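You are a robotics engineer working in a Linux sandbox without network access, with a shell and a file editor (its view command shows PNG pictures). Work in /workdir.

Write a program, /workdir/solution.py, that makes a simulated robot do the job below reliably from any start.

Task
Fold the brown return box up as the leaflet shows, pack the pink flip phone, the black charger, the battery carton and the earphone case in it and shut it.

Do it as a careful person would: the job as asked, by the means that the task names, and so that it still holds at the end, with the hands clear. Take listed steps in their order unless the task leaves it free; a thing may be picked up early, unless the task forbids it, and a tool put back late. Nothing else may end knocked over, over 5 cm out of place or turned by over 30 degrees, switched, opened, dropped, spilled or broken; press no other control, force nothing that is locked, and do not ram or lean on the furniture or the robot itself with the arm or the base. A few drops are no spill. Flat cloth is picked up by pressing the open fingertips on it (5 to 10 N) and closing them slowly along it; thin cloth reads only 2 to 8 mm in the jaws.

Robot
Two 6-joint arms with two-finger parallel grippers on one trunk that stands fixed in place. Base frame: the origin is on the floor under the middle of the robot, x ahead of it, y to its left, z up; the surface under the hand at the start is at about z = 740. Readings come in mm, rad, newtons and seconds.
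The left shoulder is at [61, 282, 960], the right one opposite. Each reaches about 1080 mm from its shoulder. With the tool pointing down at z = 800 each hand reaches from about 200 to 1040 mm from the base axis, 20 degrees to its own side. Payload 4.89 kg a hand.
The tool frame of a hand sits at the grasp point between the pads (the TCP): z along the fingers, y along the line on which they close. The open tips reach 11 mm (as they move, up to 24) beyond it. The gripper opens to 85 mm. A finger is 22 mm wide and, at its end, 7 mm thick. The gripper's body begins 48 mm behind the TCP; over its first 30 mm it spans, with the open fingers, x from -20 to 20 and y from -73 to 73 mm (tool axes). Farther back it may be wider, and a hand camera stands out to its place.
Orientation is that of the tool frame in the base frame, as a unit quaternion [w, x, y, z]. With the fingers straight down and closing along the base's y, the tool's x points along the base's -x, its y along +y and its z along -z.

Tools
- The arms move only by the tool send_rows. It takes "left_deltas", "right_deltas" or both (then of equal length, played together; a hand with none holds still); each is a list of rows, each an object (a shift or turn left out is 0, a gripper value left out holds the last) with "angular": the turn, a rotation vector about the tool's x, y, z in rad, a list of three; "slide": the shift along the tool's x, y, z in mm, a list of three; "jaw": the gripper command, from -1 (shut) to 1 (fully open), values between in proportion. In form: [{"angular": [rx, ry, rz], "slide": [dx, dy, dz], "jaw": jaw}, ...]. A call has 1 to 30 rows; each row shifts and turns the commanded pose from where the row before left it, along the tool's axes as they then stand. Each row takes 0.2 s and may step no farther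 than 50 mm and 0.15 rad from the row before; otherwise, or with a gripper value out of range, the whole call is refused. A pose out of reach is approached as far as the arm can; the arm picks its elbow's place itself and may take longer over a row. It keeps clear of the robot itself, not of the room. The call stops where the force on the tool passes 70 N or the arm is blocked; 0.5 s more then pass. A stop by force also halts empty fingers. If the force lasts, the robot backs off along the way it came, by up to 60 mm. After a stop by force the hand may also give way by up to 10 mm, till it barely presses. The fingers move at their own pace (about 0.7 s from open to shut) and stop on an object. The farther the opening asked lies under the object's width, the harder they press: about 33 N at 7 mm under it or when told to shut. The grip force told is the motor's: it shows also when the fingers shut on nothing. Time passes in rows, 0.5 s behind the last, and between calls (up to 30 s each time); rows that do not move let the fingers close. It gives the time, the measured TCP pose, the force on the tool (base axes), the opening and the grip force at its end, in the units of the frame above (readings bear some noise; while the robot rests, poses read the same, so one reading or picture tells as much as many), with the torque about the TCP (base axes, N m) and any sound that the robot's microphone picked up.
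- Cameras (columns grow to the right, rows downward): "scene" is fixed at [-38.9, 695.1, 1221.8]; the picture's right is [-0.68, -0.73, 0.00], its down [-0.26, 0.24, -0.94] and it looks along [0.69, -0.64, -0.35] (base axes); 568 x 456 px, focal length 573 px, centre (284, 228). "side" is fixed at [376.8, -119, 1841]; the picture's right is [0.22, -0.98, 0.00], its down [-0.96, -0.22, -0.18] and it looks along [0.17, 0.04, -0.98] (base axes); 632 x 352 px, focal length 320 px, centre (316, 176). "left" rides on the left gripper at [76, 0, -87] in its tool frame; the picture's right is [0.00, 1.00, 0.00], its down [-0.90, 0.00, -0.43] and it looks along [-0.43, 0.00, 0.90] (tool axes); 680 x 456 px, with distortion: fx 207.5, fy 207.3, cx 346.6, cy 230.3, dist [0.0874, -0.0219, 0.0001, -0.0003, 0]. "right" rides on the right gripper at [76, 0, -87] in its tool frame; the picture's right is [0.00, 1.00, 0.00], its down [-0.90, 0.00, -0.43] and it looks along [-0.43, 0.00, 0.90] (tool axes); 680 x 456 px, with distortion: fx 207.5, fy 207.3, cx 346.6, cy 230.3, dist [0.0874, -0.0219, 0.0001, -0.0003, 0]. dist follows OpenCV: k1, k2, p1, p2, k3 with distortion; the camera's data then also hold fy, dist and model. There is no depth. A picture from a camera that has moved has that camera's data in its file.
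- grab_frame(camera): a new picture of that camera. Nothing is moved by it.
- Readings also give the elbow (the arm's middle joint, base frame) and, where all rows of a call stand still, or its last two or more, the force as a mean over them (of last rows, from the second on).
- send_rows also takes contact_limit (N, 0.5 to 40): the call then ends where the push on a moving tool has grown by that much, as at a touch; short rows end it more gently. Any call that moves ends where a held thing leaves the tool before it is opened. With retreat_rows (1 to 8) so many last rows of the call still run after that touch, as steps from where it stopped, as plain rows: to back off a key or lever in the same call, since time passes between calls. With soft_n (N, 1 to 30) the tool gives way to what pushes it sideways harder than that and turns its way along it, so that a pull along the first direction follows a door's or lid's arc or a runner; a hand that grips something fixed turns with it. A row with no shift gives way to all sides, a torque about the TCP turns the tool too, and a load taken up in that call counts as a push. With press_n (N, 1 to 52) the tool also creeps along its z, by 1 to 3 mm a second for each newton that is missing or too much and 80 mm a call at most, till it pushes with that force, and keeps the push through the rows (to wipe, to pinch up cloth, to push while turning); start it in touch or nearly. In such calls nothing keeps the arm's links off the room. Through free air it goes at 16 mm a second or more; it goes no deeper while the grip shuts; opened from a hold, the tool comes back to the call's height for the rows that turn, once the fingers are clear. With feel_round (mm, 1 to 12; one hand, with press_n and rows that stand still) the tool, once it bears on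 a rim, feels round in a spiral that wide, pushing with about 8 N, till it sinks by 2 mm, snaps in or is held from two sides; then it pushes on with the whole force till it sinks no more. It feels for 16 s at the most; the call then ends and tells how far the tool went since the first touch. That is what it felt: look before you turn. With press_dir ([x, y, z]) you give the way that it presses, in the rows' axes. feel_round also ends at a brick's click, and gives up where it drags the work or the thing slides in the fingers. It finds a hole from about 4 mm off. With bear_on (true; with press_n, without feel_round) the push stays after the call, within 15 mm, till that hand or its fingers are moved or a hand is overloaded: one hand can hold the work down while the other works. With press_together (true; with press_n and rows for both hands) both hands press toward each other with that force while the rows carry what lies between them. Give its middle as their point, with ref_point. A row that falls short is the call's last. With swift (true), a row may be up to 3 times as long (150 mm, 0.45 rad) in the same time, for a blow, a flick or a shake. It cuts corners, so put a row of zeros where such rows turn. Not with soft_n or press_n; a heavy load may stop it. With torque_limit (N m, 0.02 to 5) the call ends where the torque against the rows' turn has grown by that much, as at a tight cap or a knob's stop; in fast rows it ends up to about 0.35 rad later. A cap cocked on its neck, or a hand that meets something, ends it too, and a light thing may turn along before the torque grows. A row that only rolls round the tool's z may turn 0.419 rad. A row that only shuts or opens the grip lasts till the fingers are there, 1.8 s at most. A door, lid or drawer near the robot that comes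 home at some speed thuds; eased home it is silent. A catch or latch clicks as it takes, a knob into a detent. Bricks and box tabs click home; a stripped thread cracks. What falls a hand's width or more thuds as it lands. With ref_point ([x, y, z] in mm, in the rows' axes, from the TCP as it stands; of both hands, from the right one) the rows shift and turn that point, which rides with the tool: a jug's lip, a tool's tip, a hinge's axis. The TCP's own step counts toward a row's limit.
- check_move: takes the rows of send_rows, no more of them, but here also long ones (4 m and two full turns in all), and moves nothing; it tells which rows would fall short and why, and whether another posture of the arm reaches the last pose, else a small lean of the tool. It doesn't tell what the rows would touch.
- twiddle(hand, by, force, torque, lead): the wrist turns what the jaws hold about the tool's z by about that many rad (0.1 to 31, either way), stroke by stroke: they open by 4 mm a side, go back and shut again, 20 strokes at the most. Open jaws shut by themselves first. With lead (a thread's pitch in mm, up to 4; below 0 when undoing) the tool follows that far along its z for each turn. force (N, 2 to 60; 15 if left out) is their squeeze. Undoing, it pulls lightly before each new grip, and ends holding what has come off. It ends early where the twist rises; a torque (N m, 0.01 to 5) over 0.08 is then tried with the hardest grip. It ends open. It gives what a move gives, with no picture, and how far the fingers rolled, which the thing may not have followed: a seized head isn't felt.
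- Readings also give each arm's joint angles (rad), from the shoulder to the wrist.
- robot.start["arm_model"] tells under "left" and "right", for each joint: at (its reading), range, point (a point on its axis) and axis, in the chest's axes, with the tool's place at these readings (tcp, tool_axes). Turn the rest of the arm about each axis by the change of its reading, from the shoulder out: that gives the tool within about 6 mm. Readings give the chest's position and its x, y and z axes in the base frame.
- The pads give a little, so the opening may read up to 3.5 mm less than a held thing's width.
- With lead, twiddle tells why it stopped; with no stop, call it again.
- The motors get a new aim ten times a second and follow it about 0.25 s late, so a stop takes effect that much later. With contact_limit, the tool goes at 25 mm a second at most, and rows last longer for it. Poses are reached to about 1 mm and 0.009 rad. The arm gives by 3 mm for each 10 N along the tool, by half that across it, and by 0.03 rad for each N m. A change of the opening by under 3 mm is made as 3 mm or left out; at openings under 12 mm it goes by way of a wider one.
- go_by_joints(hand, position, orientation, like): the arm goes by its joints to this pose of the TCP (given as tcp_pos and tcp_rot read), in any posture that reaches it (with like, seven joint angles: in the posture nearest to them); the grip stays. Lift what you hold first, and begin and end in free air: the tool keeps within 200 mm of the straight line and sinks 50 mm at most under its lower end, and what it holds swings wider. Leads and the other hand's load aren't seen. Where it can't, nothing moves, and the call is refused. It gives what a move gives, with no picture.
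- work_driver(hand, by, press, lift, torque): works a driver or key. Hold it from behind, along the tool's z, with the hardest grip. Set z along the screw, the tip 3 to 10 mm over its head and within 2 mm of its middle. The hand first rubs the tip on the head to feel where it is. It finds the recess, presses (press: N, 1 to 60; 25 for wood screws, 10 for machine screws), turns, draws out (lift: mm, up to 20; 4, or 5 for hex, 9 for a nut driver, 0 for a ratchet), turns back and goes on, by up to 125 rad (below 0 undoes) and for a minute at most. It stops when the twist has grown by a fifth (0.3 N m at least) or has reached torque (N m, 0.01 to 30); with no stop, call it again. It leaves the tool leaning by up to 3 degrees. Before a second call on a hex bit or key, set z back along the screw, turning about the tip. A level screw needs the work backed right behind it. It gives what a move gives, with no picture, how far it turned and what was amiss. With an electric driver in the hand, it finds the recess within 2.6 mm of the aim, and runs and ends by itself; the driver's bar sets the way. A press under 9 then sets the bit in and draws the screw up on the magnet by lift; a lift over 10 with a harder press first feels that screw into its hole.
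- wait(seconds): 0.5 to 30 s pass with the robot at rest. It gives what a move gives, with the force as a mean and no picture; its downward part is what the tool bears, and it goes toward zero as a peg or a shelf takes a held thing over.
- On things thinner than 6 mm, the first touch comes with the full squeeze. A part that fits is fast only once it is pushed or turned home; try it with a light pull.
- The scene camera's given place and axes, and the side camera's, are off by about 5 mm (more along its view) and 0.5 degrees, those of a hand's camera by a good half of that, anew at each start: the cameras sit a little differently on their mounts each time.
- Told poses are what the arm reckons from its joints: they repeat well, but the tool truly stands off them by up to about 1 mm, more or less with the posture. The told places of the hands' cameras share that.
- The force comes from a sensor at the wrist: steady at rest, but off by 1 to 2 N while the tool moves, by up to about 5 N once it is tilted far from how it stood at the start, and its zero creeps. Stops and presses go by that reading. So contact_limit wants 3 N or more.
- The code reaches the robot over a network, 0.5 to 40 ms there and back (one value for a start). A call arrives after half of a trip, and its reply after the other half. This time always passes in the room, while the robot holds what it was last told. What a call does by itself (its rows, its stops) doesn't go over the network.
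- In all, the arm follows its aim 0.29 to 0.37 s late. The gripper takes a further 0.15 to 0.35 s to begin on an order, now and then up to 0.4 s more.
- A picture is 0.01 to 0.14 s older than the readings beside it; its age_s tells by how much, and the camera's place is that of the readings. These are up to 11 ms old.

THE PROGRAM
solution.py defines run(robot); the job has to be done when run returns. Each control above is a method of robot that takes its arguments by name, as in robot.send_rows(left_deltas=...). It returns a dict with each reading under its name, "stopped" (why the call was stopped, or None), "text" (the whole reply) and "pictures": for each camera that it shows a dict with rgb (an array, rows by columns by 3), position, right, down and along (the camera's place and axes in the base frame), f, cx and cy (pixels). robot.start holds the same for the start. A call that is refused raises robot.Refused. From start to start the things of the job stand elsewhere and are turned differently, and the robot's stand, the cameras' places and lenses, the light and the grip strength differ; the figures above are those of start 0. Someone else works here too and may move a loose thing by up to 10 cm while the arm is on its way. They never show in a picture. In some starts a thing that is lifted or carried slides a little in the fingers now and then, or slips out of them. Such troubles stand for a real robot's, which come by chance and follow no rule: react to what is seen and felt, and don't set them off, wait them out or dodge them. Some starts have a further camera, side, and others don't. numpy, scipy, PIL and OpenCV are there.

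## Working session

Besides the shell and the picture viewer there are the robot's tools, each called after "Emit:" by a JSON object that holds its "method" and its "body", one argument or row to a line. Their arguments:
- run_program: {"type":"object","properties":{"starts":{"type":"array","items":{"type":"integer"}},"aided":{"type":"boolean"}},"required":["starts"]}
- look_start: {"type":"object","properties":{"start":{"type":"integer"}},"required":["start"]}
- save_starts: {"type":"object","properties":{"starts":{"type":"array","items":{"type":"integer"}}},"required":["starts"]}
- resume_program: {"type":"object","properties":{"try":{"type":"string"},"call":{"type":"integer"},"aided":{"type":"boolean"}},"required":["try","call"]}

Start 0 reads:
t: 0.0
left_tcp_pos: [636.9, 289.5, 1017.9]
left_tcp_rot: [0.0, -0.001, 1.0, 0.0]
left_force: [0.0, 0.0, 0.0]
left_moment: [0.0, 0.0, 0.0]
left_finger_gap: 85.2
left_grip_force: 0.0
left_joint angles: [-0.005, 0.239, 0.0, 1.623, 1.862, 1.571, -0.003]
left_elbow: [161.1, 414.2, 1373.0]
right_tcp_pos: [667.8, -373.9, 1000.2]
right_tcp_rot: [0.0, -0.001, 1.0, -0.002]
right_force: [0.0, 0.0, 0.0]
right_moment: [0.0, 0.0, 0.0]
right_finger_gap: 85.2
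right_grip_force: 0.1
right_joint angles: [-0.145, 0.293, 0.0, 1.6, 1.895, 1.574, -0.147]
right_elbow: [182.9, -431.1, 1367.2]
chest position: [-0.2, 0.0, 959.9]
chest axes: [[1.0, 0.0004, 0.0], [-0.0004, 1.0, 0.0], [0.0, 0.0, 1.0]]
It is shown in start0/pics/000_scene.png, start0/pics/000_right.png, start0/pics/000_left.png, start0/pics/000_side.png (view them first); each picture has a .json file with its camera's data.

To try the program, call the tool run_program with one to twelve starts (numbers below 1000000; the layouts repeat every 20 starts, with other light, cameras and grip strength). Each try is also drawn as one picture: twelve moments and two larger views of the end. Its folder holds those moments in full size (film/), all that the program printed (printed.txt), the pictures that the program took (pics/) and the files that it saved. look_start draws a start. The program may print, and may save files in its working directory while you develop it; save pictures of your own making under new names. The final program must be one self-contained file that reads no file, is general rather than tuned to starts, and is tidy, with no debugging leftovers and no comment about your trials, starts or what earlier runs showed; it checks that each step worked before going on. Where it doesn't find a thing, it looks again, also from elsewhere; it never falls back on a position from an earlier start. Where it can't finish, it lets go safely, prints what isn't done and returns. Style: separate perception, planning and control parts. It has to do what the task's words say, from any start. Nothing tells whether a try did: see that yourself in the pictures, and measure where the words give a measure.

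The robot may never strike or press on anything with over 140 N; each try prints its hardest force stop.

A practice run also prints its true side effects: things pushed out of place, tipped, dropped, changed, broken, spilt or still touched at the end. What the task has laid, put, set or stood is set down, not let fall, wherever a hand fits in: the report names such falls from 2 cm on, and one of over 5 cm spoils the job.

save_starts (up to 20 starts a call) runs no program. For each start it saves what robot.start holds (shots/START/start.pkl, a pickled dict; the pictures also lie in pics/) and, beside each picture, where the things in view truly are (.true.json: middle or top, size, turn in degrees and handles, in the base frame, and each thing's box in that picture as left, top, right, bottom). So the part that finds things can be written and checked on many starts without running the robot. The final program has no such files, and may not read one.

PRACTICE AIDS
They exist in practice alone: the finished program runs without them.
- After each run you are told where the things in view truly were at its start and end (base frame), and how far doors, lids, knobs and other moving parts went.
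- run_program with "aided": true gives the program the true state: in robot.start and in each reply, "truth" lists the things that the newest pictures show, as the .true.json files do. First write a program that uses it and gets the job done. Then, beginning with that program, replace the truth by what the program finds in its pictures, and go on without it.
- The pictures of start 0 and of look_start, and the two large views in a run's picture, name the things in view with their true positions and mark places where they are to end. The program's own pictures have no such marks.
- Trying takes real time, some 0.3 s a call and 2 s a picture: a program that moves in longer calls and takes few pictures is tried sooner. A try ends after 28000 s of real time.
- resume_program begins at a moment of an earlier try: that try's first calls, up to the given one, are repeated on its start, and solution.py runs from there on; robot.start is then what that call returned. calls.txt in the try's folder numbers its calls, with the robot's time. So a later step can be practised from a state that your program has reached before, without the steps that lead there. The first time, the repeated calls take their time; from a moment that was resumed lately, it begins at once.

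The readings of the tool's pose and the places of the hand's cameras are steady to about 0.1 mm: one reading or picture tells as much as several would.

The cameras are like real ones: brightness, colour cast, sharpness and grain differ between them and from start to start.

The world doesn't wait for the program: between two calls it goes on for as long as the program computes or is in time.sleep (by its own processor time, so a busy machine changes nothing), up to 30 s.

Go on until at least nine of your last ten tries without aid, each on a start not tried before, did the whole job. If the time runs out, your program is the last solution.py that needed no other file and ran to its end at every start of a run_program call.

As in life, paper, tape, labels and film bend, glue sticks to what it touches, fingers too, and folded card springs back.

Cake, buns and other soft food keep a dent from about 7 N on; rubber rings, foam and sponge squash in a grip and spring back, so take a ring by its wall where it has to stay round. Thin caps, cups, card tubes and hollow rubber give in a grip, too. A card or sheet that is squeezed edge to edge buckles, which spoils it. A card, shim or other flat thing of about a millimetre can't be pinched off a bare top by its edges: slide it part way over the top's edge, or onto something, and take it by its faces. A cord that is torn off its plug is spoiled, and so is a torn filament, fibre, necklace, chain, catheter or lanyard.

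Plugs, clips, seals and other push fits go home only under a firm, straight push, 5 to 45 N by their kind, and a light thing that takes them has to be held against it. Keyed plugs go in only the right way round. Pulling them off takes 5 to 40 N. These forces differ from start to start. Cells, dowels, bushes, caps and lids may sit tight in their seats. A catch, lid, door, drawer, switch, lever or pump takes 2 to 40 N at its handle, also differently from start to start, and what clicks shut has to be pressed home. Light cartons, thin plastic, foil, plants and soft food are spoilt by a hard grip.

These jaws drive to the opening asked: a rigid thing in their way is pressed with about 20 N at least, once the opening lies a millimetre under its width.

```bash
cd /workdir; ls -laR . | head -50; for f in start0/pics/*.json; do echo $f; cat $f; echo; done; nproc; free -g; python3 -c "import numpy, scipy, cv2, PIL; print(numpy.__version__, scipy.__version__, cv2.__version__, PIL.__version__)"
```

```text
.:
total 16
drwxr-xr-x  4 agent agent 4096 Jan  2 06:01 .
drwxr-xr-x 22 root  root  4096 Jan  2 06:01 ..
drwxr-xr-x  2 agent agent 4096 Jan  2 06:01 pics
drwxr-xr-x  3 agent agent 4096 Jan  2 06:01 start0

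./pics:
total 8
drwxr-xr-x 2 agent agent 4096 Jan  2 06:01 .
drwxr-xr-x 4 agent agent 4096 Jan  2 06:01 ..

./start0:
total 12
drwxr-xr-x 3 agent agent 4096 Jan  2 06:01 .
drwxr-xr-x 4 agent agent 4096 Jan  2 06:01 ..
drwxr-xr-x 2 agent agent 4096 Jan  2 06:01 pics

./start0/pics:
total 1696
drwxr-xr-x 2 agent agent   4096 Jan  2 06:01 .
drwxr-xr-x 3 agent agent   4096 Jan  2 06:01 ..
-rw-r--r-- 1 agent agent    273 Jan  1  1970 000_left.json
-rw-r--r-- 1 agent agent 457717 Jan  1  1970 000_left.png
-rw-r--r-- 1 agent agent    275 Jan  1  1970 000_right.json
-rw-r--r-- 1 agent agent 456803 Jan  1  1970 000_right.png
-rw-r--r-- 1 agent agent    196 Jan  1  1970 000_scene.json
-rw-r--r-- 1 agent agent 449869 Jan  1  1970 000_scene.png
-rw-r--r-- 1 agent agent    196 Jan  1  1970 000_side.json
-rw-r--r-- 1 agent agent 341932 Jan  1  1970 000_side.png
start0/pics/000_left.json
{"position": [560.7, 290.4, 1103.4], "right": [-0.0043, 1.0, -0.0014], "down": [0.9025, 0.0045, 0.4308], "along": [0.4308, 0.0007, -0.9025], "f": 207.5, "cx": 346.6, "cy": 230.3, "fy": 207.3, "dist": [0.0874, -0.0219, 0.0001, -0.0003, 0], "model": "radial", "age_s": 0.047}
start0/pics/000_right.json
{"position": [591.6, -373.2, 1086.9], "right": [-0.0035, 1.0, -0.0054], "down": [0.9025, 0.0056, 0.4308], "along": [0.4308, -0.0034, -0.9025], "f": 207.5, "cx": 346.6, "cy": 230.3, "fy": 207.3, "dist": [0.0874, -0.0219, 0.0001, -0.0003, 0], "model": "radial", "age_s": 0.047}
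start0/pics/000_scene.json
{"position": [-38.9, 695.1, 1221.8], "right": [-0.6812, -0.7321, 0.0], "down": [-0.257, 0.2392, -0.9363], "along": [0.6855, -0.6378, -0.3511], "f": 573.1, "cx": 284.0, "cy": 228.0, "age_s": 0.026}
start0/pics/000_side.json
{"position": [376.8, -119.0, 1841.0], "right": [0.2212, -0.9752, 0.0], "down": [-0.9597, -0.2176, -0.1781], "along": [0.1737, 0.0394, -0.984], "f": 320.5, "cx": 316.0, "cy": 176.0, "age_s": 0.043}
2
               total        used        free      shared  buff/cache   available
Mem:               3           0           3           0           0           3
Swap:              0           0           0
2.3.5 1.16.1 4.12.0 12.3.0
```

View /workdir/start0/pics/000_scene.png

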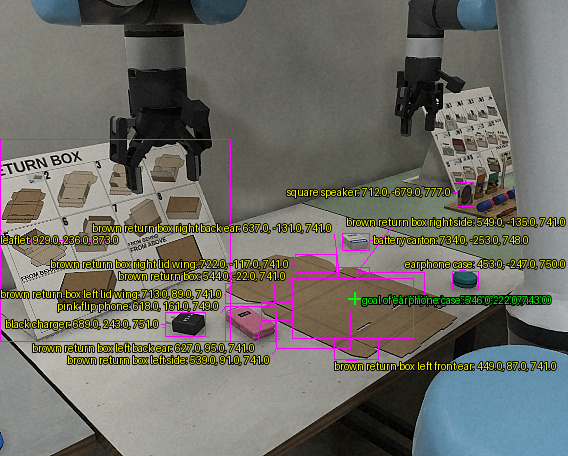

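View /workdir/start0/pics/000_right.png

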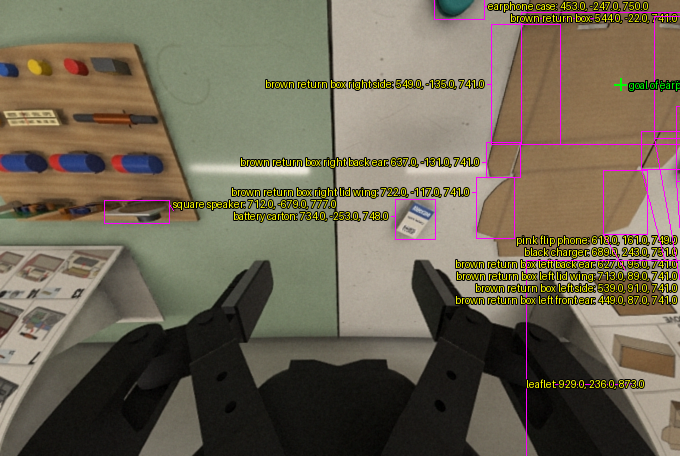

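View /workdir/start0/pics/000_left.png

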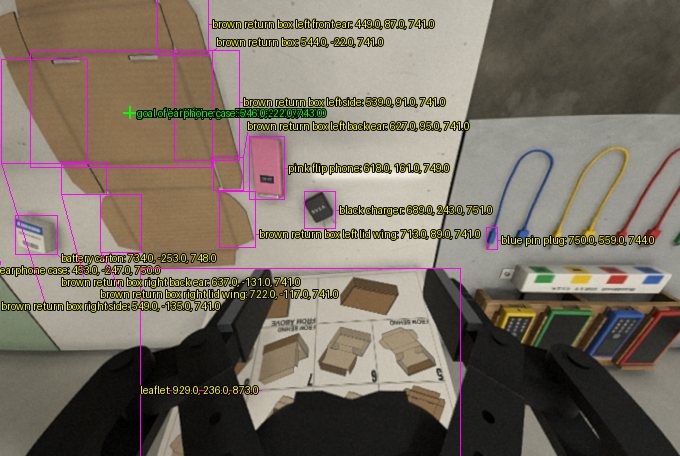

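View /workdir/start0/pics/000_side.png

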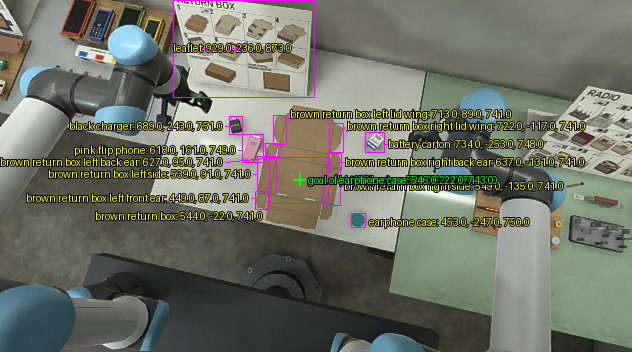

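Emit:
{"method": "save_starts", "body": {
  "starts": [0,1,2,3,4,5,6,7,8,9,10,11,12,13,14,15,16,17,18,19]
}}

```text
shots/0: start.pkl, pics/000_scene.true.json, pics/000_right.true.json, pics/000_left.true.json, pics/000_side.true.json
shots/1: start.pkl, pics/000_scene.true.json, pics/000_right.true.json, pics/000_left.true.json, pics/000_side.true.json
shots/2: start.pkl, pics/000_scene.true.json, pics/000_right.true.json, pics/000_left.true.json, pics/000_side.true.json
shots/3: start.pkl, pics/000_scene.true.json, pics/000_right.true.json, pics/000_left.true.json, pics/000_side.true.json
shots/4: start.pkl, pics/000_scene.true.json, pics/000_right.true.json, pics/000_left.true.json, pics/000_side.true.json
shots/5: start.pkl, pics/000_scene.true.json, pics/000_right.true.json, pics/000_left.true.json, pics/000_side.true.json
shots/6: start.pkl, pics/000_scene.true.json, pics/000_right.true.json, pics/000_left.true.json, pics/000_side.true.json
shots/7: start.pkl, pics/000_scene.true.json, pics/000_right.true.json, pics/000_left.true.json, pics/000_side.true.json
shots/8: start.pkl, pics/000_scene.true.json, pics/000_right.true.json, pics/000_left.true.json, pics/000_side.true.json
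shots/9: start.pkl, pics/000_scene.true.json, pics/000_right.true.json, pics/000_left.true.json, pics/000_side.true.json
shots/10: start.pkl, pics/000_scene.true.json, pics/000_right.true.json, pics/000_left.true.json, pics/000_side.true.json
shots/11: start.pkl, pics/000_scene.true.json, pics/000_right.true.json, pics/000_left.true.json, pics/000_side.true.json
shots/12: start.pkl, pics/000_scene.true.json, pics/000_right.true.json, pics/000_left.true.json, pics/000_side.true.json
shots/13: start.pkl, pics/000_scene.true.json, pics/000_right.true.json, pics/000_left.true.json, pics/000_side.true.json
shots/14: start.pkl, pics/000_scene.true.json, pics/000_right.true.json, pics/000_left.true.json, pics/000_side.true.json
shots/15: start.pkl, pics/000_scene.true.json, pics/000_right.true.json, pics/000_left.true.json, pics/000_side.true.json
shots/16: start.pkl, pics/000_scene.true.json, pics/000_right.true.json, pics/000_left.true.json, pics/000_side.true.json
shots/17: start.pkl, pics/000_scene.true.json, pics/000_right.true.json, pics/000_left.true.json, pics/000_side.true.json
shots/18: start.pkl, pics/000_scene.true.json, pics/000_right.true.json, pics/000_left.true.json, pics/000_side.true.json
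shots/19: start.pkl, pics/000_scene.true.json, pics/000_right.true.json, pics/000_left.true.json, pics/000_side.true.json
```

```bash
cd /workdir; ls shots/0 shots/0/pics; cat shots/0/pics/000_side.true.json | python3 -m json.tool --compact; python3 -c "
import pickle
d=pickle.load(open('shots/0/start.pkl','rb'))
for k,v in d.items():
    if k=='pictures':
        for c,p in v.items(): print(c,{a:(b if a!='rgb' else b.shape) for a,b in p.items()})
    else: print(k,v)
"
```

```text
shots/0:
pics
start.pkl

shots/0/pics:
000_left.json
000_left.png
000_left.true.json
000_right.json
000_right.png
000_right.true.json
000_scene.json
000_scene.png
000_scene.true.json
000_side.json
000_side.png
000_side.true.json
{"time_s":0.0,"things":[{"name":"brown return box","centre":[544.0,-22.0,741.0],"size":[183.0,133.0,3.0],"yaw":-87.0,"tilt":0,"foot_top_z":[740.0,743.0],"box":[269,157,328,203]},{"name":"pink flip phone","centre":[618.0,161.0,749.0],"size":[44.0,93.0,18.0],"yaw":-96.0,"tilt":0,"foot_top_z":[740.0,758.0],"box":[242,134,263,162]},{"name":"brown return box inside","top":[546.0,-22.0,743.0],"size":[156.0,96.0],"yaw":-87.0},{"name":"black charger","centre":[689.0,243.0,751.0],"size":[36.0,60.0,22.0],"yaw":116.0,"tilt":0,"foot_top_z":[740.0,762.0],"box":[229,116,242,134]},{"name":"battery carton","centre":[734.0,-253.0,748.0],"size":[40.0,58.0,17.0],"yaw":64.0,"tilt":0,"foot_top_z":[740.0,757.0],"box":[365,132,384,152]},{"name":"earphone case","centre":[453.0,-247.0,750.0],"size":[46.0,46.0,20.0],"yaw":161.0,"tilt":0,"foot_top_z":[740.0,760.0],"box":[351,213,365,227]},{"name":"brown return box left back ear","centre":[627.0,95.0,741.0],"handles":[[645.0,87.0,741.0]],"moves":"turns","axis":[0.04,-1.0,0.0],"pivot":[602.0,94.0,741.0],"now":0.0,"shut_open":[90.0,0.0],"box":[265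,143,278,158]},{"name":"leaflet","centre":[929.0,236.0,873.0],"size":[420.0,193.0,265.0],"yaw":-86.0,"tilt":0,"foot_top_z":[740.0,1005.0],"box":[173,0,314,97]},{"name":"brown return box left lid wing","centre":[713.0,89.0,741.0],"handles":[[722.0,100.0,741.0]],"moves":"turns","axis":[1.0,0.04,0.0],"pivot":[711.0,72.0,741.0],"now":0.0,"shut_open":[90.0,0.0],"box":[273,115,286,144]},{"name":"brown return box left side","centre":[539.0,91.0,741.0],"moves":"turns","axis":[1.0,0.04,0.0],"pivot":[540.0,69.0,741.0],"now":0.0,"shut_open":[90.0,0.0],"box":[257,156,276,193]},{"name":"brown return box right back ear","centre":[637.0,-131.0,741.0],"handles":[[654.0,-126.0,741.0]],"moves":"turns","axis":[0.04,-1.0,0.0],"pivot":[612.0,-133.0,741.0],"now":0.0,"shut_open":[90.0,0.0],"box":[329,153,341,169]},{"name":"brown return box right lid wing","centre":[722.0,-117.0,741.0],"handles":[[732.0,-128.0,741.0]],"moves":"turns","axis":[-1.0,-0.04,0.0],"pivot":[719.0,-101.0,741.0],"now":0.0,"shut_open":[90.0,0.0],"box":[329,123,343,152]},{"name":"brown return box right side","centre":[549.0,-135.0,741.0],"moves":"turns","axis":[-1.0,-0.04,0.0],"pivot":[548.0,-114.0,741.0],"now":0.0,"shut_open":[90.0,0.0],"box":[322,167,340,205]},{"name":"square speaker","centre":[712.0,-679.0,777.0],"size":[58.0,21.0,58.0],"yaw":-90.0,"tilt":1,"foot_top_z":[748.0,806.0]},{"name":"brown return box left front ear","centre":[449.0,87.0,741.0],"handles":[[428.0,77.0,741.0]],"moves":"turns","axis":[-0.04,1.0,0.0],"pivot":[476.0,89.0,741.0],"now":-0.0,"shut_open":[90.0,0.0],"box":[255,191,268,209]},{"name":"blue pin plug","centre":[750.0,559.0,744.0],"size":[9.0,9.0,46.0],"yaw":-90.0,"tilt":90,"foot_top_z":[740.0,749.0]}]}
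stopped None
text t: 0.0
left_tcp_pos: [636.9, 289.5, 1017.9]
left_tcp_rot: [0.0, -0.001, 1.0, 0.0]
left_force: [0.0, 0.0, 0.0]
left_moment: [0.0, 0.0, 0.0]
left_finger_gap: 85.2
left_grip_force: 0.0
left_joint angles: [-0.005, 0.239, 0.0, 1.623, 1.862, 1.571, -0.003]
left_elbow: [161.1, 414.2, 1373.0]
right_tcp_pos: [667.8, -373.9, 1000.2]
right_tcp_rot: [0.0, -0.001, 1.0, -0.002]
right_force: [0.0, 0.0, 0.0]
right_moment: [0.0, 0.0, 0.0]
right_finger_gap: 85.2
right_grip_force: 0.1
right_joint angles: [-0.145, 0.293, 0.0, 1.6, 1.895, 1.574, -0.147]
right_elbow: [182.9, -431.1, 1367.2]
chest position: [-0.2, 0.0, 959.9]
chest axes: [[1.0, 0.0004, 0.0], [-0.0004, 1.0, 0.0], [0.0, 0.0, 1.0]]
t 0.0
left_tcp_pos [636.9, 289.5, 1017.9]
left_tcp_rot [0.0, -0.001, 1.0, 0.0]
left_force [0.0, 0.0, 0.0]
left_moment [0.0, 0.0, 0.0]
left_finger_gap 85.2
left_grip_force 0.0
left_joint angles [-0.005, 0.239, 0.0, 1.623, 1.862, 1.571, -0.003]
left_elbow [161.1, 414.2, 1373.0]
right_tcp_pos [667.8, -373.9, 1000.2]
right_tcp_rot [0.0, -0.001, 1.0, -0.002]
right_force [0.0, 0.0, 0.0]
right_moment [0.0, 0.0, 0.0]
right_finger_gap 85.2
right_grip_force 0.1
right_joint angles [-0.145, 0.293, 0.0, 1.6, 1.895, 1.574, -0.147]
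right_elbow [182.9, -431.1, 1367.2]
chest position [-0.2, 0.0, 959.9]
chest axes [[1.0, 0.0004, 0.0], [-0.0004, 1.0, 0.0], [0.0, 0.0, 1.0]]
scene {'position': array([ -38.9,  695.1, 1221.8]), 'right': array([-0.6812, -0.7321,  0.    ]), 'down': array([-0.257 ,  0.2392, -0.9363]), 'along': array([ 0.6855, -0.6378, -0.3511]), 'f': 573.1, 'cx': 284.0, 'cy': 228.0, 'age_s': 0.026, 'rgb': (456, 568, 3)}
right {'position': array([ 591.6, -373.2, 1086.9]), 'right': array([-0.0035,  1.    , -0.0054]), 'down': array([0.9025, 0.0056, 0.4308]), 'along': array([ 0.4308, -0.0034, -0.9025]), 'f': 207.5, 'cx': 346.6, 'cy': 230.3, 'fy': 207.3, 'dist': array([ 0.0874, -0.0219,  0.0001, -0.0003,  0.    ]), 'model': 'radial', 'age_s': 0.047, 'rgb': (456, 680, 3)}
left {'position': array([ 560.7,  290.4, 1103.4]), 'right': array([-0.0043,  1.    , -0.0014]), 'down': array([0.9025, 0.0045, 0.4308]), 'along': array([ 4.308e-01,  7.000e-04, -9.025e-01]), 'f': 207.5, 'cx': 346.6, 'cy': 230.3, 'fy': 207.3, 'dist': array([ 0.0874, -0.0219,  0.0001, -0.0003,  0.    ]), 'model': 'radial', 'age_s': 0.047, 'rgb': (456, 680, 3)}
side {'position': array([ 376.8, -119. , 1841. ]), 'right': array([ 0.2212, -0.9752,  0.    ]), 'down': array([-0.9597, -0.2176, -0.1781]), 'along': array([ 0.1737,  0.0394, -0.984 ]), 'f': 320.5, 'cx': 316.0, 'cy': 176.0, 'age_s': 0.043, 'rgb': (352, 632, 3)}
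arm_model {'left': {'at': [-0.00559, 0.23998, 0.0, 1.62281, 1.86279, 1.57149, -0.00401], 'range': [[-2.96706, 2.96706], [-1.65806, 1.95477], [0.0, 0.0], [0.03491, 2.86234], [-1.15192, 4.76475], [-2.96706, 2.96706], [-3.05433, 3.05433]], 'point': [[60.0, 420.0, 0.0], [60.8, 282.0, 0.0], [60.8, 282.0, 0.0], [161.0, 413.6, 412.8], [536.4, 415.6, 300.0], [537.1, 288.6, 300.0], [637.1, 289.3, 200.0]], 'axis': [[0.0, 0.0, -1.0], [-0.0055, 1.0, 0.0], [0.0, 0.0, 0.0], [-0.0055, 1.0, 0.0], [0.0055, -1.0, 0.0], [1.0, 0.0055, 0.0], [0.0, -0.0008, 1.0]], 'slides': [False, False, False, False, False, False, False], 'tcp': [637.1, 289.4, 58.0], 'tool_axes': [[-1.0, -0.0015, 0.0], [-0.0015, 1.0, 0.0008], [0.0, 0.0008, -1.0]]}, 'right': {'at': [-0.14521, 0.29304, 0.0, 1.60134, 1.8949, 1.57411, -0.14608], 'range': [[-2.96706, 2.96706], [-1.65806, 1.95477], [0.0, 0.0], [0.03491, 2.86234], [-1.15192, 4.76475], [-2.96706, 2.96706], [-3.05433, 3.05433]], 'point': [[60.0, -420.0, 0.0], [80.0, -283.5, 0.0], [80.0, -283.5, 0.0], [182.5, -430.8, 406.9], [550.2, -484.6, 282.3], [568.6, -358.9, 282.3], [667.6, -373.7, 182.3]], 'axis': [[0.0, 0.0, 1.0], [0.1446, 0.9895, 0.0], [0.0, 0.0, 0.0], [0.1446, 0.9895, 0.0], [-0.1446, -0.9895, 0.0], [-0.9895, 0.1446, -0.0005], [0.0001, -0.0033, -1.0]], 'slides': [False, False, False, False, False, False, False], 'tcp': [667.6, -374.2, 40.3], 'tool_axes': [[-1.0, -0.0009, -0.0001], [-0.0009, 1.0, -0.0033], [0.0001, -0.0033, -1.0]]}}
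```

```bash
cd /workdir; mkdir -p w; cat > w/dump.py <<'E'
import json,glob,pickle
for s in range(20):
    T={}
    for f in glob.glob(f'shots/{s}/pics/*.true.json'):
        for t in json.load(open(f))['things']: T[t['name']]=t
    d=pickle.load(open(f'shots/{s}/start.pkl','rb'))
    print('---',s,list(d['pictures']),d['left_tcp_pos'],d['right_tcp_pos'],d['chest position'])
    for n,t in T.items():
        if 'moves' in t: continue
        print('   ',n,t.get('centre',t.get('top')),t.get('size'),t.get('yaw'),t.get('foot_top_z'))
E
python3 w/dump.py
```

```text
--- 0 ['scene', 'right', 'left', 'side'] [636.9, 289.5, 1017.9] [667.8, -373.9, 1000.2] [-0.2, 0.0, 959.9]
    brown return box [544.0, -22.0, 741.0] [183.0, 133.0, 3.0] -87.0 [740.0, 743.0]
    pink flip phone [618.0, 161.0, 749.0] [44.0, 93.0, 18.0] -96.0 [740.0, 758.0]
    brown return box inside [546.0, -22.0, 743.0] [156.0, 96.0] -87.0 None
    black charger [689.0, 243.0, 751.0] [36.0, 60.0, 22.0] 116.0 [740.0, 762.0]
    battery carton [734.0, -253.0, 748.0] [40.0, 58.0, 17.0] 64.0 [740.0, 757.0]
    earphone case [453.0, -247.0, 750.0] [46.0, 46.0, 20.0] 161.0 [740.0, 760.0]
    leaflet [929.0, 236.0, 873.0] [420.0, 193.0, 265.0] -86.0 [740.0, 1005.0]
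    square speaker [712.0, -679.0, 777.0] [58.0, 21.0, 58.0] -90.0 [748.0, 806.0]
    blue pin plug [750.0, 559.0, 744.0] [9.0, 9.0, 46.0] -90.0 [740.0, 749.0]
--- 1 ['scene', 'right', 'left', 'side'] [605.6, 332.0, 1034.5] [554.0, -85.5, 998.1] [0.2, -0.1, 960.1]
    brown return box [549.0, 109.0, 741.0] [183.0, 133.0, 3.0] -122.0 [740.0, 743.0]
    pink flip phone [424.0, 374.0, 749.0] [44.0, 93.0, 18.0] 105.0 [740.0, 758.0]
    brown return box inside [551.0, 108.0, 743.0] [156.0, 96.0] -122.0 None
    black charger [706.0, 249.0, 751.0] [36.0, 60.0, 22.0] 33.0 [740.0, 762.0]
    battery carton [513.0, -171.0, 748.0] [40.0, 58.0, 17.0] 10.0 [740.0, 757.0]
    earphone case [651.0, -158.0, 750.0] [46.0, 46.0, 20.0] 99.0 [740.0, 760.0]
--- 2 ['scene', 'right', 'left', 'side'] [635.7, 192.9, 1023.4] [641.6, -314.1, 1006.6] [0.0, 0.0, 960.1]
    brown return box [643.0, -77.0, 741.0] [183.0, 133.0, 3.0] -105.0 [740.0, 743.0]
    pink flip phone [764.0, 265.0, 749.0] [44.0, 93.0, 18.0] 132.0 [740.0, 758.0]
    brown return box inside [644.0, -78.0, 743.0] [156.0, 96.0] -105.0 None
    black charger [699.0, 158.0, 751.0] [36.0, 60.0, 22.0] 164.0 [740.0, 762.0]
    battery carton [586.0, -261.0, 748.0] [40.0, 58.0, 17.0] 131.0 [740.0, 757.0]
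    earphone case [667.0, -282.0, 750.0] [46.0, 46.0, 20.0] -67.0 [740.0, 760.0]
--- 3 ['scene', 'right', 'left', 'side'] [630.8, 163.1, 1061.1] [505.1, -354.2, 1025.2] [-0.0, -0.3, 960.1]
    brown return box [593.0, -94.0, 741.0] [183.0, 133.0, 3.0] -78.0 [740.0, 743.0]
    pink flip phone [503.0, 123.0, 749.0] [44.0, 93.0, 18.0] 143.0 [740.0, 758.0]
    brown return box inside [594.0, -94.0, 743.0] [156.0, 96.0] -78.0 None
    black charger [689.0, 174.0, 751.0] [36.0, 60.0, 22.0] 68.0 [740.0, 762.0]
    battery carton [494.0, -314.0, 748.0] [40.0, 58.0, 17.0] -57.0 [740.0, 757.0]
    earphone case [646.0, -293.0, 750.0] [46.0, 46.0, 20.0] -115.0 [740.0, 760.0]
--- 4 ['scene', 'right', 'left', 'side'] [704.0, 307.7, 998.6] [524.7, -197.7, 1075.1] [0.1, -0.1, 960.2]
    brown return box [573.0, 24.0, 741.0] [183.0, 133.0, 3.0] -96.0 [740.0, 743.0]
    pink flip phone [640.0, 222.0, 749.0] [44.0, 93.0, 18.0] -145.0 [740.0, 758.0]
    brown return box inside [574.0, 24.0, 743.0] [156.0, 96.0] -96.0 None
    black charger [512.0, 358.0, 751.0] [36.0, 60.0, 22.0] -141.0 [740.0, 762.0]
    battery carton [521.0, -263.0, 748.0] [40.0, 58.0, 17.0] 43.0 [740.0, 757.0]
    earphone case [741.0, -177.0, 750.0] [46.0, 46.0, 20.0] -84.0 [740.0, 760.0]
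    leaflet [941.0, 290.0, 873.0] [420.0, 193.0, 265.0] -88.0 [740.0, 1005.0]
    blue pin plug [750.0, 609.0, 744.0] [9.0, 9.0, 46.0] -90.0 [740.0, 749.0]
--- 5 ['scene', 'right', 'left', 'side'] [527.6, 190.0, 983.0] [534.6, -168.4, 1047.9] [0.1, -0.1, 960.2]
    brown return box [597.0, 1.0, 741.0] [183.0, 133.0, 3.0] -104.0 [740.0, 743.0]
    pink flip phone [461.0, 195.0, 749.0] [44.0, 93.0, 18.0] 25.0 [740.0, 758.0]
    brown return box inside [599.0, 1.0, 743.0] [156.0, 96.0] -104.0 None
    black charger [729.0, 246.0, 751.0] [36.0, 60.0, 22.0] 93.0 [740.0, 762.0]
    battery carton [575.0, -186.0, 748.0] [40.0, 58.0, 17.0] -7.0 [740.0, 757.0]
    earphone case [562.0, -277.0, 750.0] [46.0, 46.0, 20.0] -102.0 [740.0, 760.0]
--- 6 ['scene', 'right', 'left', 'side'] [541.0, 146.0, 1012.2] [687.1, -403.9, 982.4] [-0.1, 0.1, 960.1]
    brown return box [645.0, -116.0, 741.0] [183.0, 133.0, 3.0] -99.0 [740.0, 743.0]
    pink flip phone [612.0, 159.0, 749.0] [44.0, 93.0, 18.0] 157.0 [740.0, 758.0]
    brown return box inside [647.0, -116.0, 743.0] [156.0, 96.0] -99.0 None
    black charger [772.0, 90.0, 751.0] [36.0, 60.0, 22.0] -33.0 [740.0, 762.0]
    battery carton [680.0, -430.0, 748.0] [40.0, 58.0, 17.0] 76.0 [740.0, 757.0]
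    earphone case [506.0, -365.0, 750.0] [46.0, 46.0, 20.0] -121.0 [740.0, 760.0]
--- 7 ['scene', 'right', 'left', 'side'] [517.0, 217.0, 1052.8] [671.4, -325.1, 1058.5] [-0.0, 0.0, 959.8]
    brown return box [483.0, 20.0, 741.0] [183.0, 133.0, 3.0] -103.0 [740.0, 743.0]
    pink flip phone [528.0, 239.0, 749.0] [44.0, 93.0, 18.0] -12.0 [740.0, 758.0]
    brown return box inside [484.0, 20.0, 743.0] [156.0, 96.0] -103.0 None
    black charger [731.0, 281.0, 751.0] [36.0, 60.0, 22.0] 31.0 [740.0, 762.0]
    battery carton [540.0, -180.0, 748.0] [40.0, 58.0, 17.0] -65.0 [740.0, 757.0]
    earphone case [557.0, -273.0, 750.0] [46.0, 46.0, 20.0] 143.0 [740.0, 760.0]
--- 8 ['scene', 'right', 'left', 'side'] [662.3, 397.8, 1038.4] [608.5, -129.0, 1040.6] [0.1, 0.2, 960.0]
    brown return box [541.0, 76.0, 741.0] [183.0, 133.0, 3.0] -106.0 [740.0, 743.0]
    pink flip phone [443.0, 295.0, 749.0] [44.0, 93.0, 18.0] 162.0 [740.0, 758.0]
    brown return box inside [542.0, 76.0, 743.0] [156.0, 96.0] -106.0 None
    black charger [745.0, 216.0, 751.0] [36.0, 60.0, 22.0] 93.0 [740.0, 762.0]
    battery carton [403.0, -82.0, 748.0] [40.0, 58.0, 17.0] 103.0 [740.0, 757.0]
    earphone case [555.0, -210.0, 750.0] [46.0, 46.0, 20.0] -93.0 [740.0, 760.0]
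    leaflet [898.0, 349.0, 873.0] [420.0, 193.0, 265.0] -91.0 [740.0, 1005.0]
--- 9 ['scene', 'right', 'left', 'side'] [699.2, 199.1, 984.9] [581.5, -292.6, 1079.0] [-0.2, -0.2, 960.0]
    brown return box [629.0, -100.0, 741.0] [183.0, 133.0, 3.0] -83.0 [740.0, 743.0]
    pink flip phone [537.0, 185.0, 749.0] [44.0, 93.0, 18.0] -157.0 [740.0, 758.0]
    brown return box inside [631.0, -100.0, 743.0] [156.0, 96.0] -83.0 None
    black charger [765.0, 135.0, 751.0] [36.0, 60.0, 22.0] -138.0 [740.0, 762.0]
    battery carton [707.0, -326.0, 748.0] [40.0, 58.0, 17.0] -56.0 [740.0, 757.0]
    earphone case [620.0, -394.0, 750.0] [46.0, 46.0, 20.0] -144.0 [740.0, 760.0]
    leaflet [1037.0, 152.0, 873.0] [420.0, 193.0, 265.0] -89.0 [740.0, 1005.0]
    blue charging lead [756.0, 485.0, 742.0] None None None
--- 10 ['scene', 'right', 'left', 'side'] [541.9, 142.9, 1055.6] [666.9, -315.2, 987.8] [-0.2, 0.1, 959.9]
    brown return box [665.0, -103.0, 741.0] [183.0, 133.0, 3.0] -113.0 [740.0, 743.0]
    pink flip phone [802.0, 153.0, 749.0] [44.0, 93.0, 18.0] -56.0 [740.0, 758.0]
    brown return box inside [666.0, -103.0, 743.0] [156.0, 96.0] -113.0 None
    black charger [607.0, 115.0, 751.0] [36.0, 60.0, 22.0] 163.0 [740.0, 762.0]
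    battery carton [469.0, -249.0, 748.0] [40.0, 58.0, 17.0] 173.0 [740.0, 757.0]
    earphone case [579.0, -288.0, 750.0] [46.0, 46.0, 20.0] 46.0 [740.0, 760.0]
--- 11 ['scene', 'right', 'left', 'side'] [593.6, 217.4, 1081.1] [509.4, -233.9, 1063.9] [-0.1, 0.0, 959.8]
    brown return box [580.0, -23.0, 741.0] [183.0, 133.0, 3.0] -94.0 [740.0, 743.0]
    pink flip phone [573.0, 289.0, 749.0] [44.0, 93.0, 18.0] -5.0 [740.0, 758.0]
    brown return box inside [582.0, -23.0, 743.0] [156.0, 96.0] -94.0 None
    black charger [574.0, 171.0, 751.0] [36.0, 60.0, 22.0] -111.0 [740.0, 762.0]
    battery carton [767.0, -264.0, 748.0] [40.0, 58.0, 17.0] 127.0 [740.0, 757.0]
    earphone case [563.0, -280.0, 750.0] [46.0, 46.0, 20.0] 165.0 [740.0, 760.0]
--- 12 ['scene', 'right', 'left', 'side'] [657.8, 377.8, 1066.5] [550.4, -103.5, 1057.8] [0.0, -0.1, 960.1]
    brown return box [596.0, 53.0, 741.0] [183.0, 133.0, 3.0] -117.0 [740.0, 743.0]
    pink flip phone [462.0, 259.0, 749.0] [44.0, 93.0, 18.0] 103.0 [740.0, 758.0]
    brown return box inside [597.0, 52.0, 743.0] [156.0, 96.0] -117.0 None
    black charger [639.0, 378.0, 751.0] [36.0, 60.0, 22.0] -14.0 [740.0, 762.0]
    battery carton [508.0, -146.0, 748.0] [40.0, 58.0, 17.0] -91.0 [740.0, 757.0]
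    earphone case [440.0, -231.0, 750.0] [46.0, 46.0, 20.0] -160.0 [740.0, 760.0]
    leaflet [949.0, 349.0, 873.0] [420.0, 193.0, 265.0] -90.0 [740.0, 1005.0]
--- 13 ['scene', 'right', 'left', 'side'] [562.0, 229.9, 1076.6] [612.2, -295.2, 1016.6] [-0.4, 0.0, 959.9]
    brown return box [570.0, -44.0, 741.0] [183.0, 133.0, 3.0] -93.0 [740.0, 743.0]
    pink flip phone [455.0, 227.0, 749.0] [44.0, 93.0, 18.0] 83.0 [740.0, 758.0]
    brown return box inside [572.0, -44.0, 743.0] [156.0, 96.0] -93.0 None
    black charger [615.0, 269.0, 751.0] [36.0, 60.0, 22.0] -104.0 [740.0, 762.0]
    battery carton [564.0, -245.0, 748.0] [40.0, 58.0, 17.0] 80.0 [740.0, 757.0]
    earphone case [407.0, -286.0, 750.0] [46.0, 46.0, 20.0] -139.0 [740.0, 760.0]
--- 14 ['scene', 'right', 'left', 'side'] [570.6, 233.8, 985.2] [522.6, -201.7, 1067.6] [-0.1, 0.0, 960.0]
    brown return box [597.0, 68.0, 741.0] [183.0, 133.0, 3.0] 127.0 [740.0, 743.0]
    pink flip phone [603.0, 283.0, 749.0] [44.0, 93.0, 18.0] -178.0 [740.0, 758.0]
    brown return box inside [596.0, 67.0, 743.0] [156.0, 96.0] 127.0 None
    black charger [830.0, 92.0, 751.0] [36.0, 60.0, 22.0] 113.0 [740.0, 762.0]
    battery carton [618.0, -201.0, 748.0] [40.0, 58.0, 17.0] 89.0 [740.0, 757.0]
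    earphone case [858.0, -187.0, 750.0] [46.0, 46.0, 20.0] -17.0 [740.0, 760.0]
--- 15 ['scene', 'right', 'left', 'side'] [592.8, 264.8, 988.3] [656.9, -252.8, 978.4] [0.0, -0.0, 960.0]
    brown return box [595.0, 12.0, 741.0] [183.0, 133.0, 3.0] -101.0 [740.0, 743.0]
    pink flip phone [602.0, 292.0, 749.0] [44.0, 93.0, 18.0] 19.0 [740.0, 758.0]
    brown return box inside [597.0, 11.0, 743.0] [156.0, 96.0] -101.0 None
    black charger [749.0, 368.0, 751.0] [36.0, 60.0, 22.0] -152.0 [740.0, 762.0]
    battery carton [746.0, -255.0, 748.0] [40.0, 58.0, 17.0] -122.0 [740.0, 757.0]
    earphone case [642.0, -206.0, 750.0] [46.0, 46.0, 20.0] -27.0 [740.0, 760.0]
--- 16 ['scene', 'right', 'left', 'side'] [542.0, 340.1, 1079.6] [529.6, -182.4, 1042.5] [-0.1, -0.2, 960.1]
    brown return box [612.0, 42.0, 741.0] [183.0, 133.0, 3.0] -145.0 [740.0, 743.0]
    pink flip phone [463.0, 335.0, 749.0] [44.0, 93.0, 18.0] -178.0 [740.0, 758.0]
    brown return box inside [613.0, 41.0, 743.0] [156.0, 96.0] -145.0 None
    black charger [632.0, 309.0, 751.0] [36.0, 60.0, 22.0] -10.0 [740.0, 762.0]
    battery carton [420.0, -152.0, 748.0] [40.0, 58.0, 17.0] 139.0 [740.0, 757.0]
    earphone case [528.0, -170.0, 750.0] [46.0, 46.0, 20.0] -76.0 [740.0, 760.0]
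--- 17 ['scene', 'right', 'left', 'side'] [533.9, 171.0, 989.7] [520.3, -209.5, 1012.2] [0.1, -0.0, 960.2]
    brown return box [543.0, -46.0, 741.0] [183.0, 133.0, 3.0] -73.0 [740.0, 743.0]
    pink flip phone [465.0, 165.0, 749.0] [44.0, 93.0, 18.0] -95.0 [740.0, 758.0]
    brown return box inside [545.0, -46.0, 743.0] [156.0, 96.0] -73.0 None
    black charger [633.0, 247.0, 751.0] [36.0, 60.0, 22.0] 134.0 [740.0, 762.0]
    battery carton [597.0, -283.0, 748.0] [40.0, 58.0, 17.0] 173.0 [740.0, 757.0]
    earphone case [731.0, -209.0, 750.0] [46.0, 46.0, 20.0] -87.0 [740.0, 760.0]
--- 18 ['scene', 'right', 'left', 'side'] [602.7, 172.1, 1077.4] [517.4, -303.7, 1018.3] [-0.0, -0.0, 959.9]
    brown return box [497.0, -150.0, 741.0] [183.0, 133.0, 3.0] -74.0 [740.0, 743.0]
    pink flip phone [432.0, 180.0, 749.0] [44.0, 93.0, 18.0] -72.0 [740.0, 758.0]
    brown return box inside [498.0, -149.0, 743.0] [156.0, 96.0] -74.0 None
    black charger [562.0, 163.0, 751.0] [36.0, 60.0, 22.0] 78.0 [740.0, 762.0]
    battery carton [675.0, -352.0, 748.0] [40.0, 58.0, 17.0] -161.0 [740.0, 757.0]
    earphone case [512.0, -347.0, 750.0] [46.0, 46.0, 20.0] 100.0 [740.0, 760.0]
--- 19 ['scene', 'right', 'left', 'side'] [516.8, 217.7, 1052.9] [596.2, -283.0, 999.1] [-0.1, -0.1, 960.0]
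    brown return box [602.0, -9.0, 741.0] [183.0, 133.0, 3.0] -100.0 [740.0, 743.0]
    pink flip phone [602.0, 296.0, 749.0] [44.0, 93.0, 18.0] -145.0 [740.0, 758.0]
    brown return box inside [603.0, -10.0, 743.0] [156.0, 96.0] -100.0 None
    black charger [644.0, 172.0, 751.0] [36.0, 60.0, 22.0] 97.0 [740.0, 762.0]
    battery carton [472.0, -194.0, 748.0] [40.0, 58.0, 17.0] -139.0 [740.0, 757.0]
    earphone case [686.0, -248.0, 750.0] [46.0, 46.0, 20.0] 37.0 [740.0, 760.0]
```

```bash
cd /workdir; python3 -c "
from PIL import Image
for cam in ['scene','side','left','right']:
    ims=[Image.open(f'shots/{s}/pics/000_{cam}.png') for s in range(20) if __import__('os').path.exists(f'shots/{s}/pics/000_{cam}.png')]
    print(cam,[i.size for i in ims])
im=Image.open('shots/0/pics/000_scene.png').crop((0,120,300,360)).resize((1500,1200),Image.LANCZOS); im.save('w/a.png')
"
```

```text
scene [(568, 456), (568, 456), (568, 456), (568, 456), (568, 456), (568, 456), (568, 456), (568, 456), (568, 456), (568, 456), (568, 456), (568, 456), (568, 456), (568, 456), (568, 456), (568, 456), (568, 456), (568, 456), (568, 456), (568, 456)]
side [(632, 352), (632, 352), (632, 352), (632, 352), (632, 352), (632, 352), (632, 352), (632, 352), (632, 352), (632, 352), (632, 352), (632, 352), (632, 352), (632, 352), (632, 352), (632, 352), (632, 352), (632, 352), (632, 352), (632, 352)]
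left [(680, 456), (680, 456), (680, 456), (680, 456), (680, 456), (680, 456), (680, 456), (680, 456), (680, 456), (680, 456), (680, 456), (680, 456), (680, 456), (680, 456), (680, 456), (680, 456), (680, 456), (680, 456), (680, 456), (680, 456)]
right [(680, 456), (680, 456), (680, 456), (680, 456), (680, 456), (680, 456), (680, 456), (680, 456), (680, 456), (680, 456), (680, 456), (680, 456), (680, 456), (680, 456), (680, 456), (680, 456), (680, 456), (680, 456), (680, 456), (680, 456)]
```

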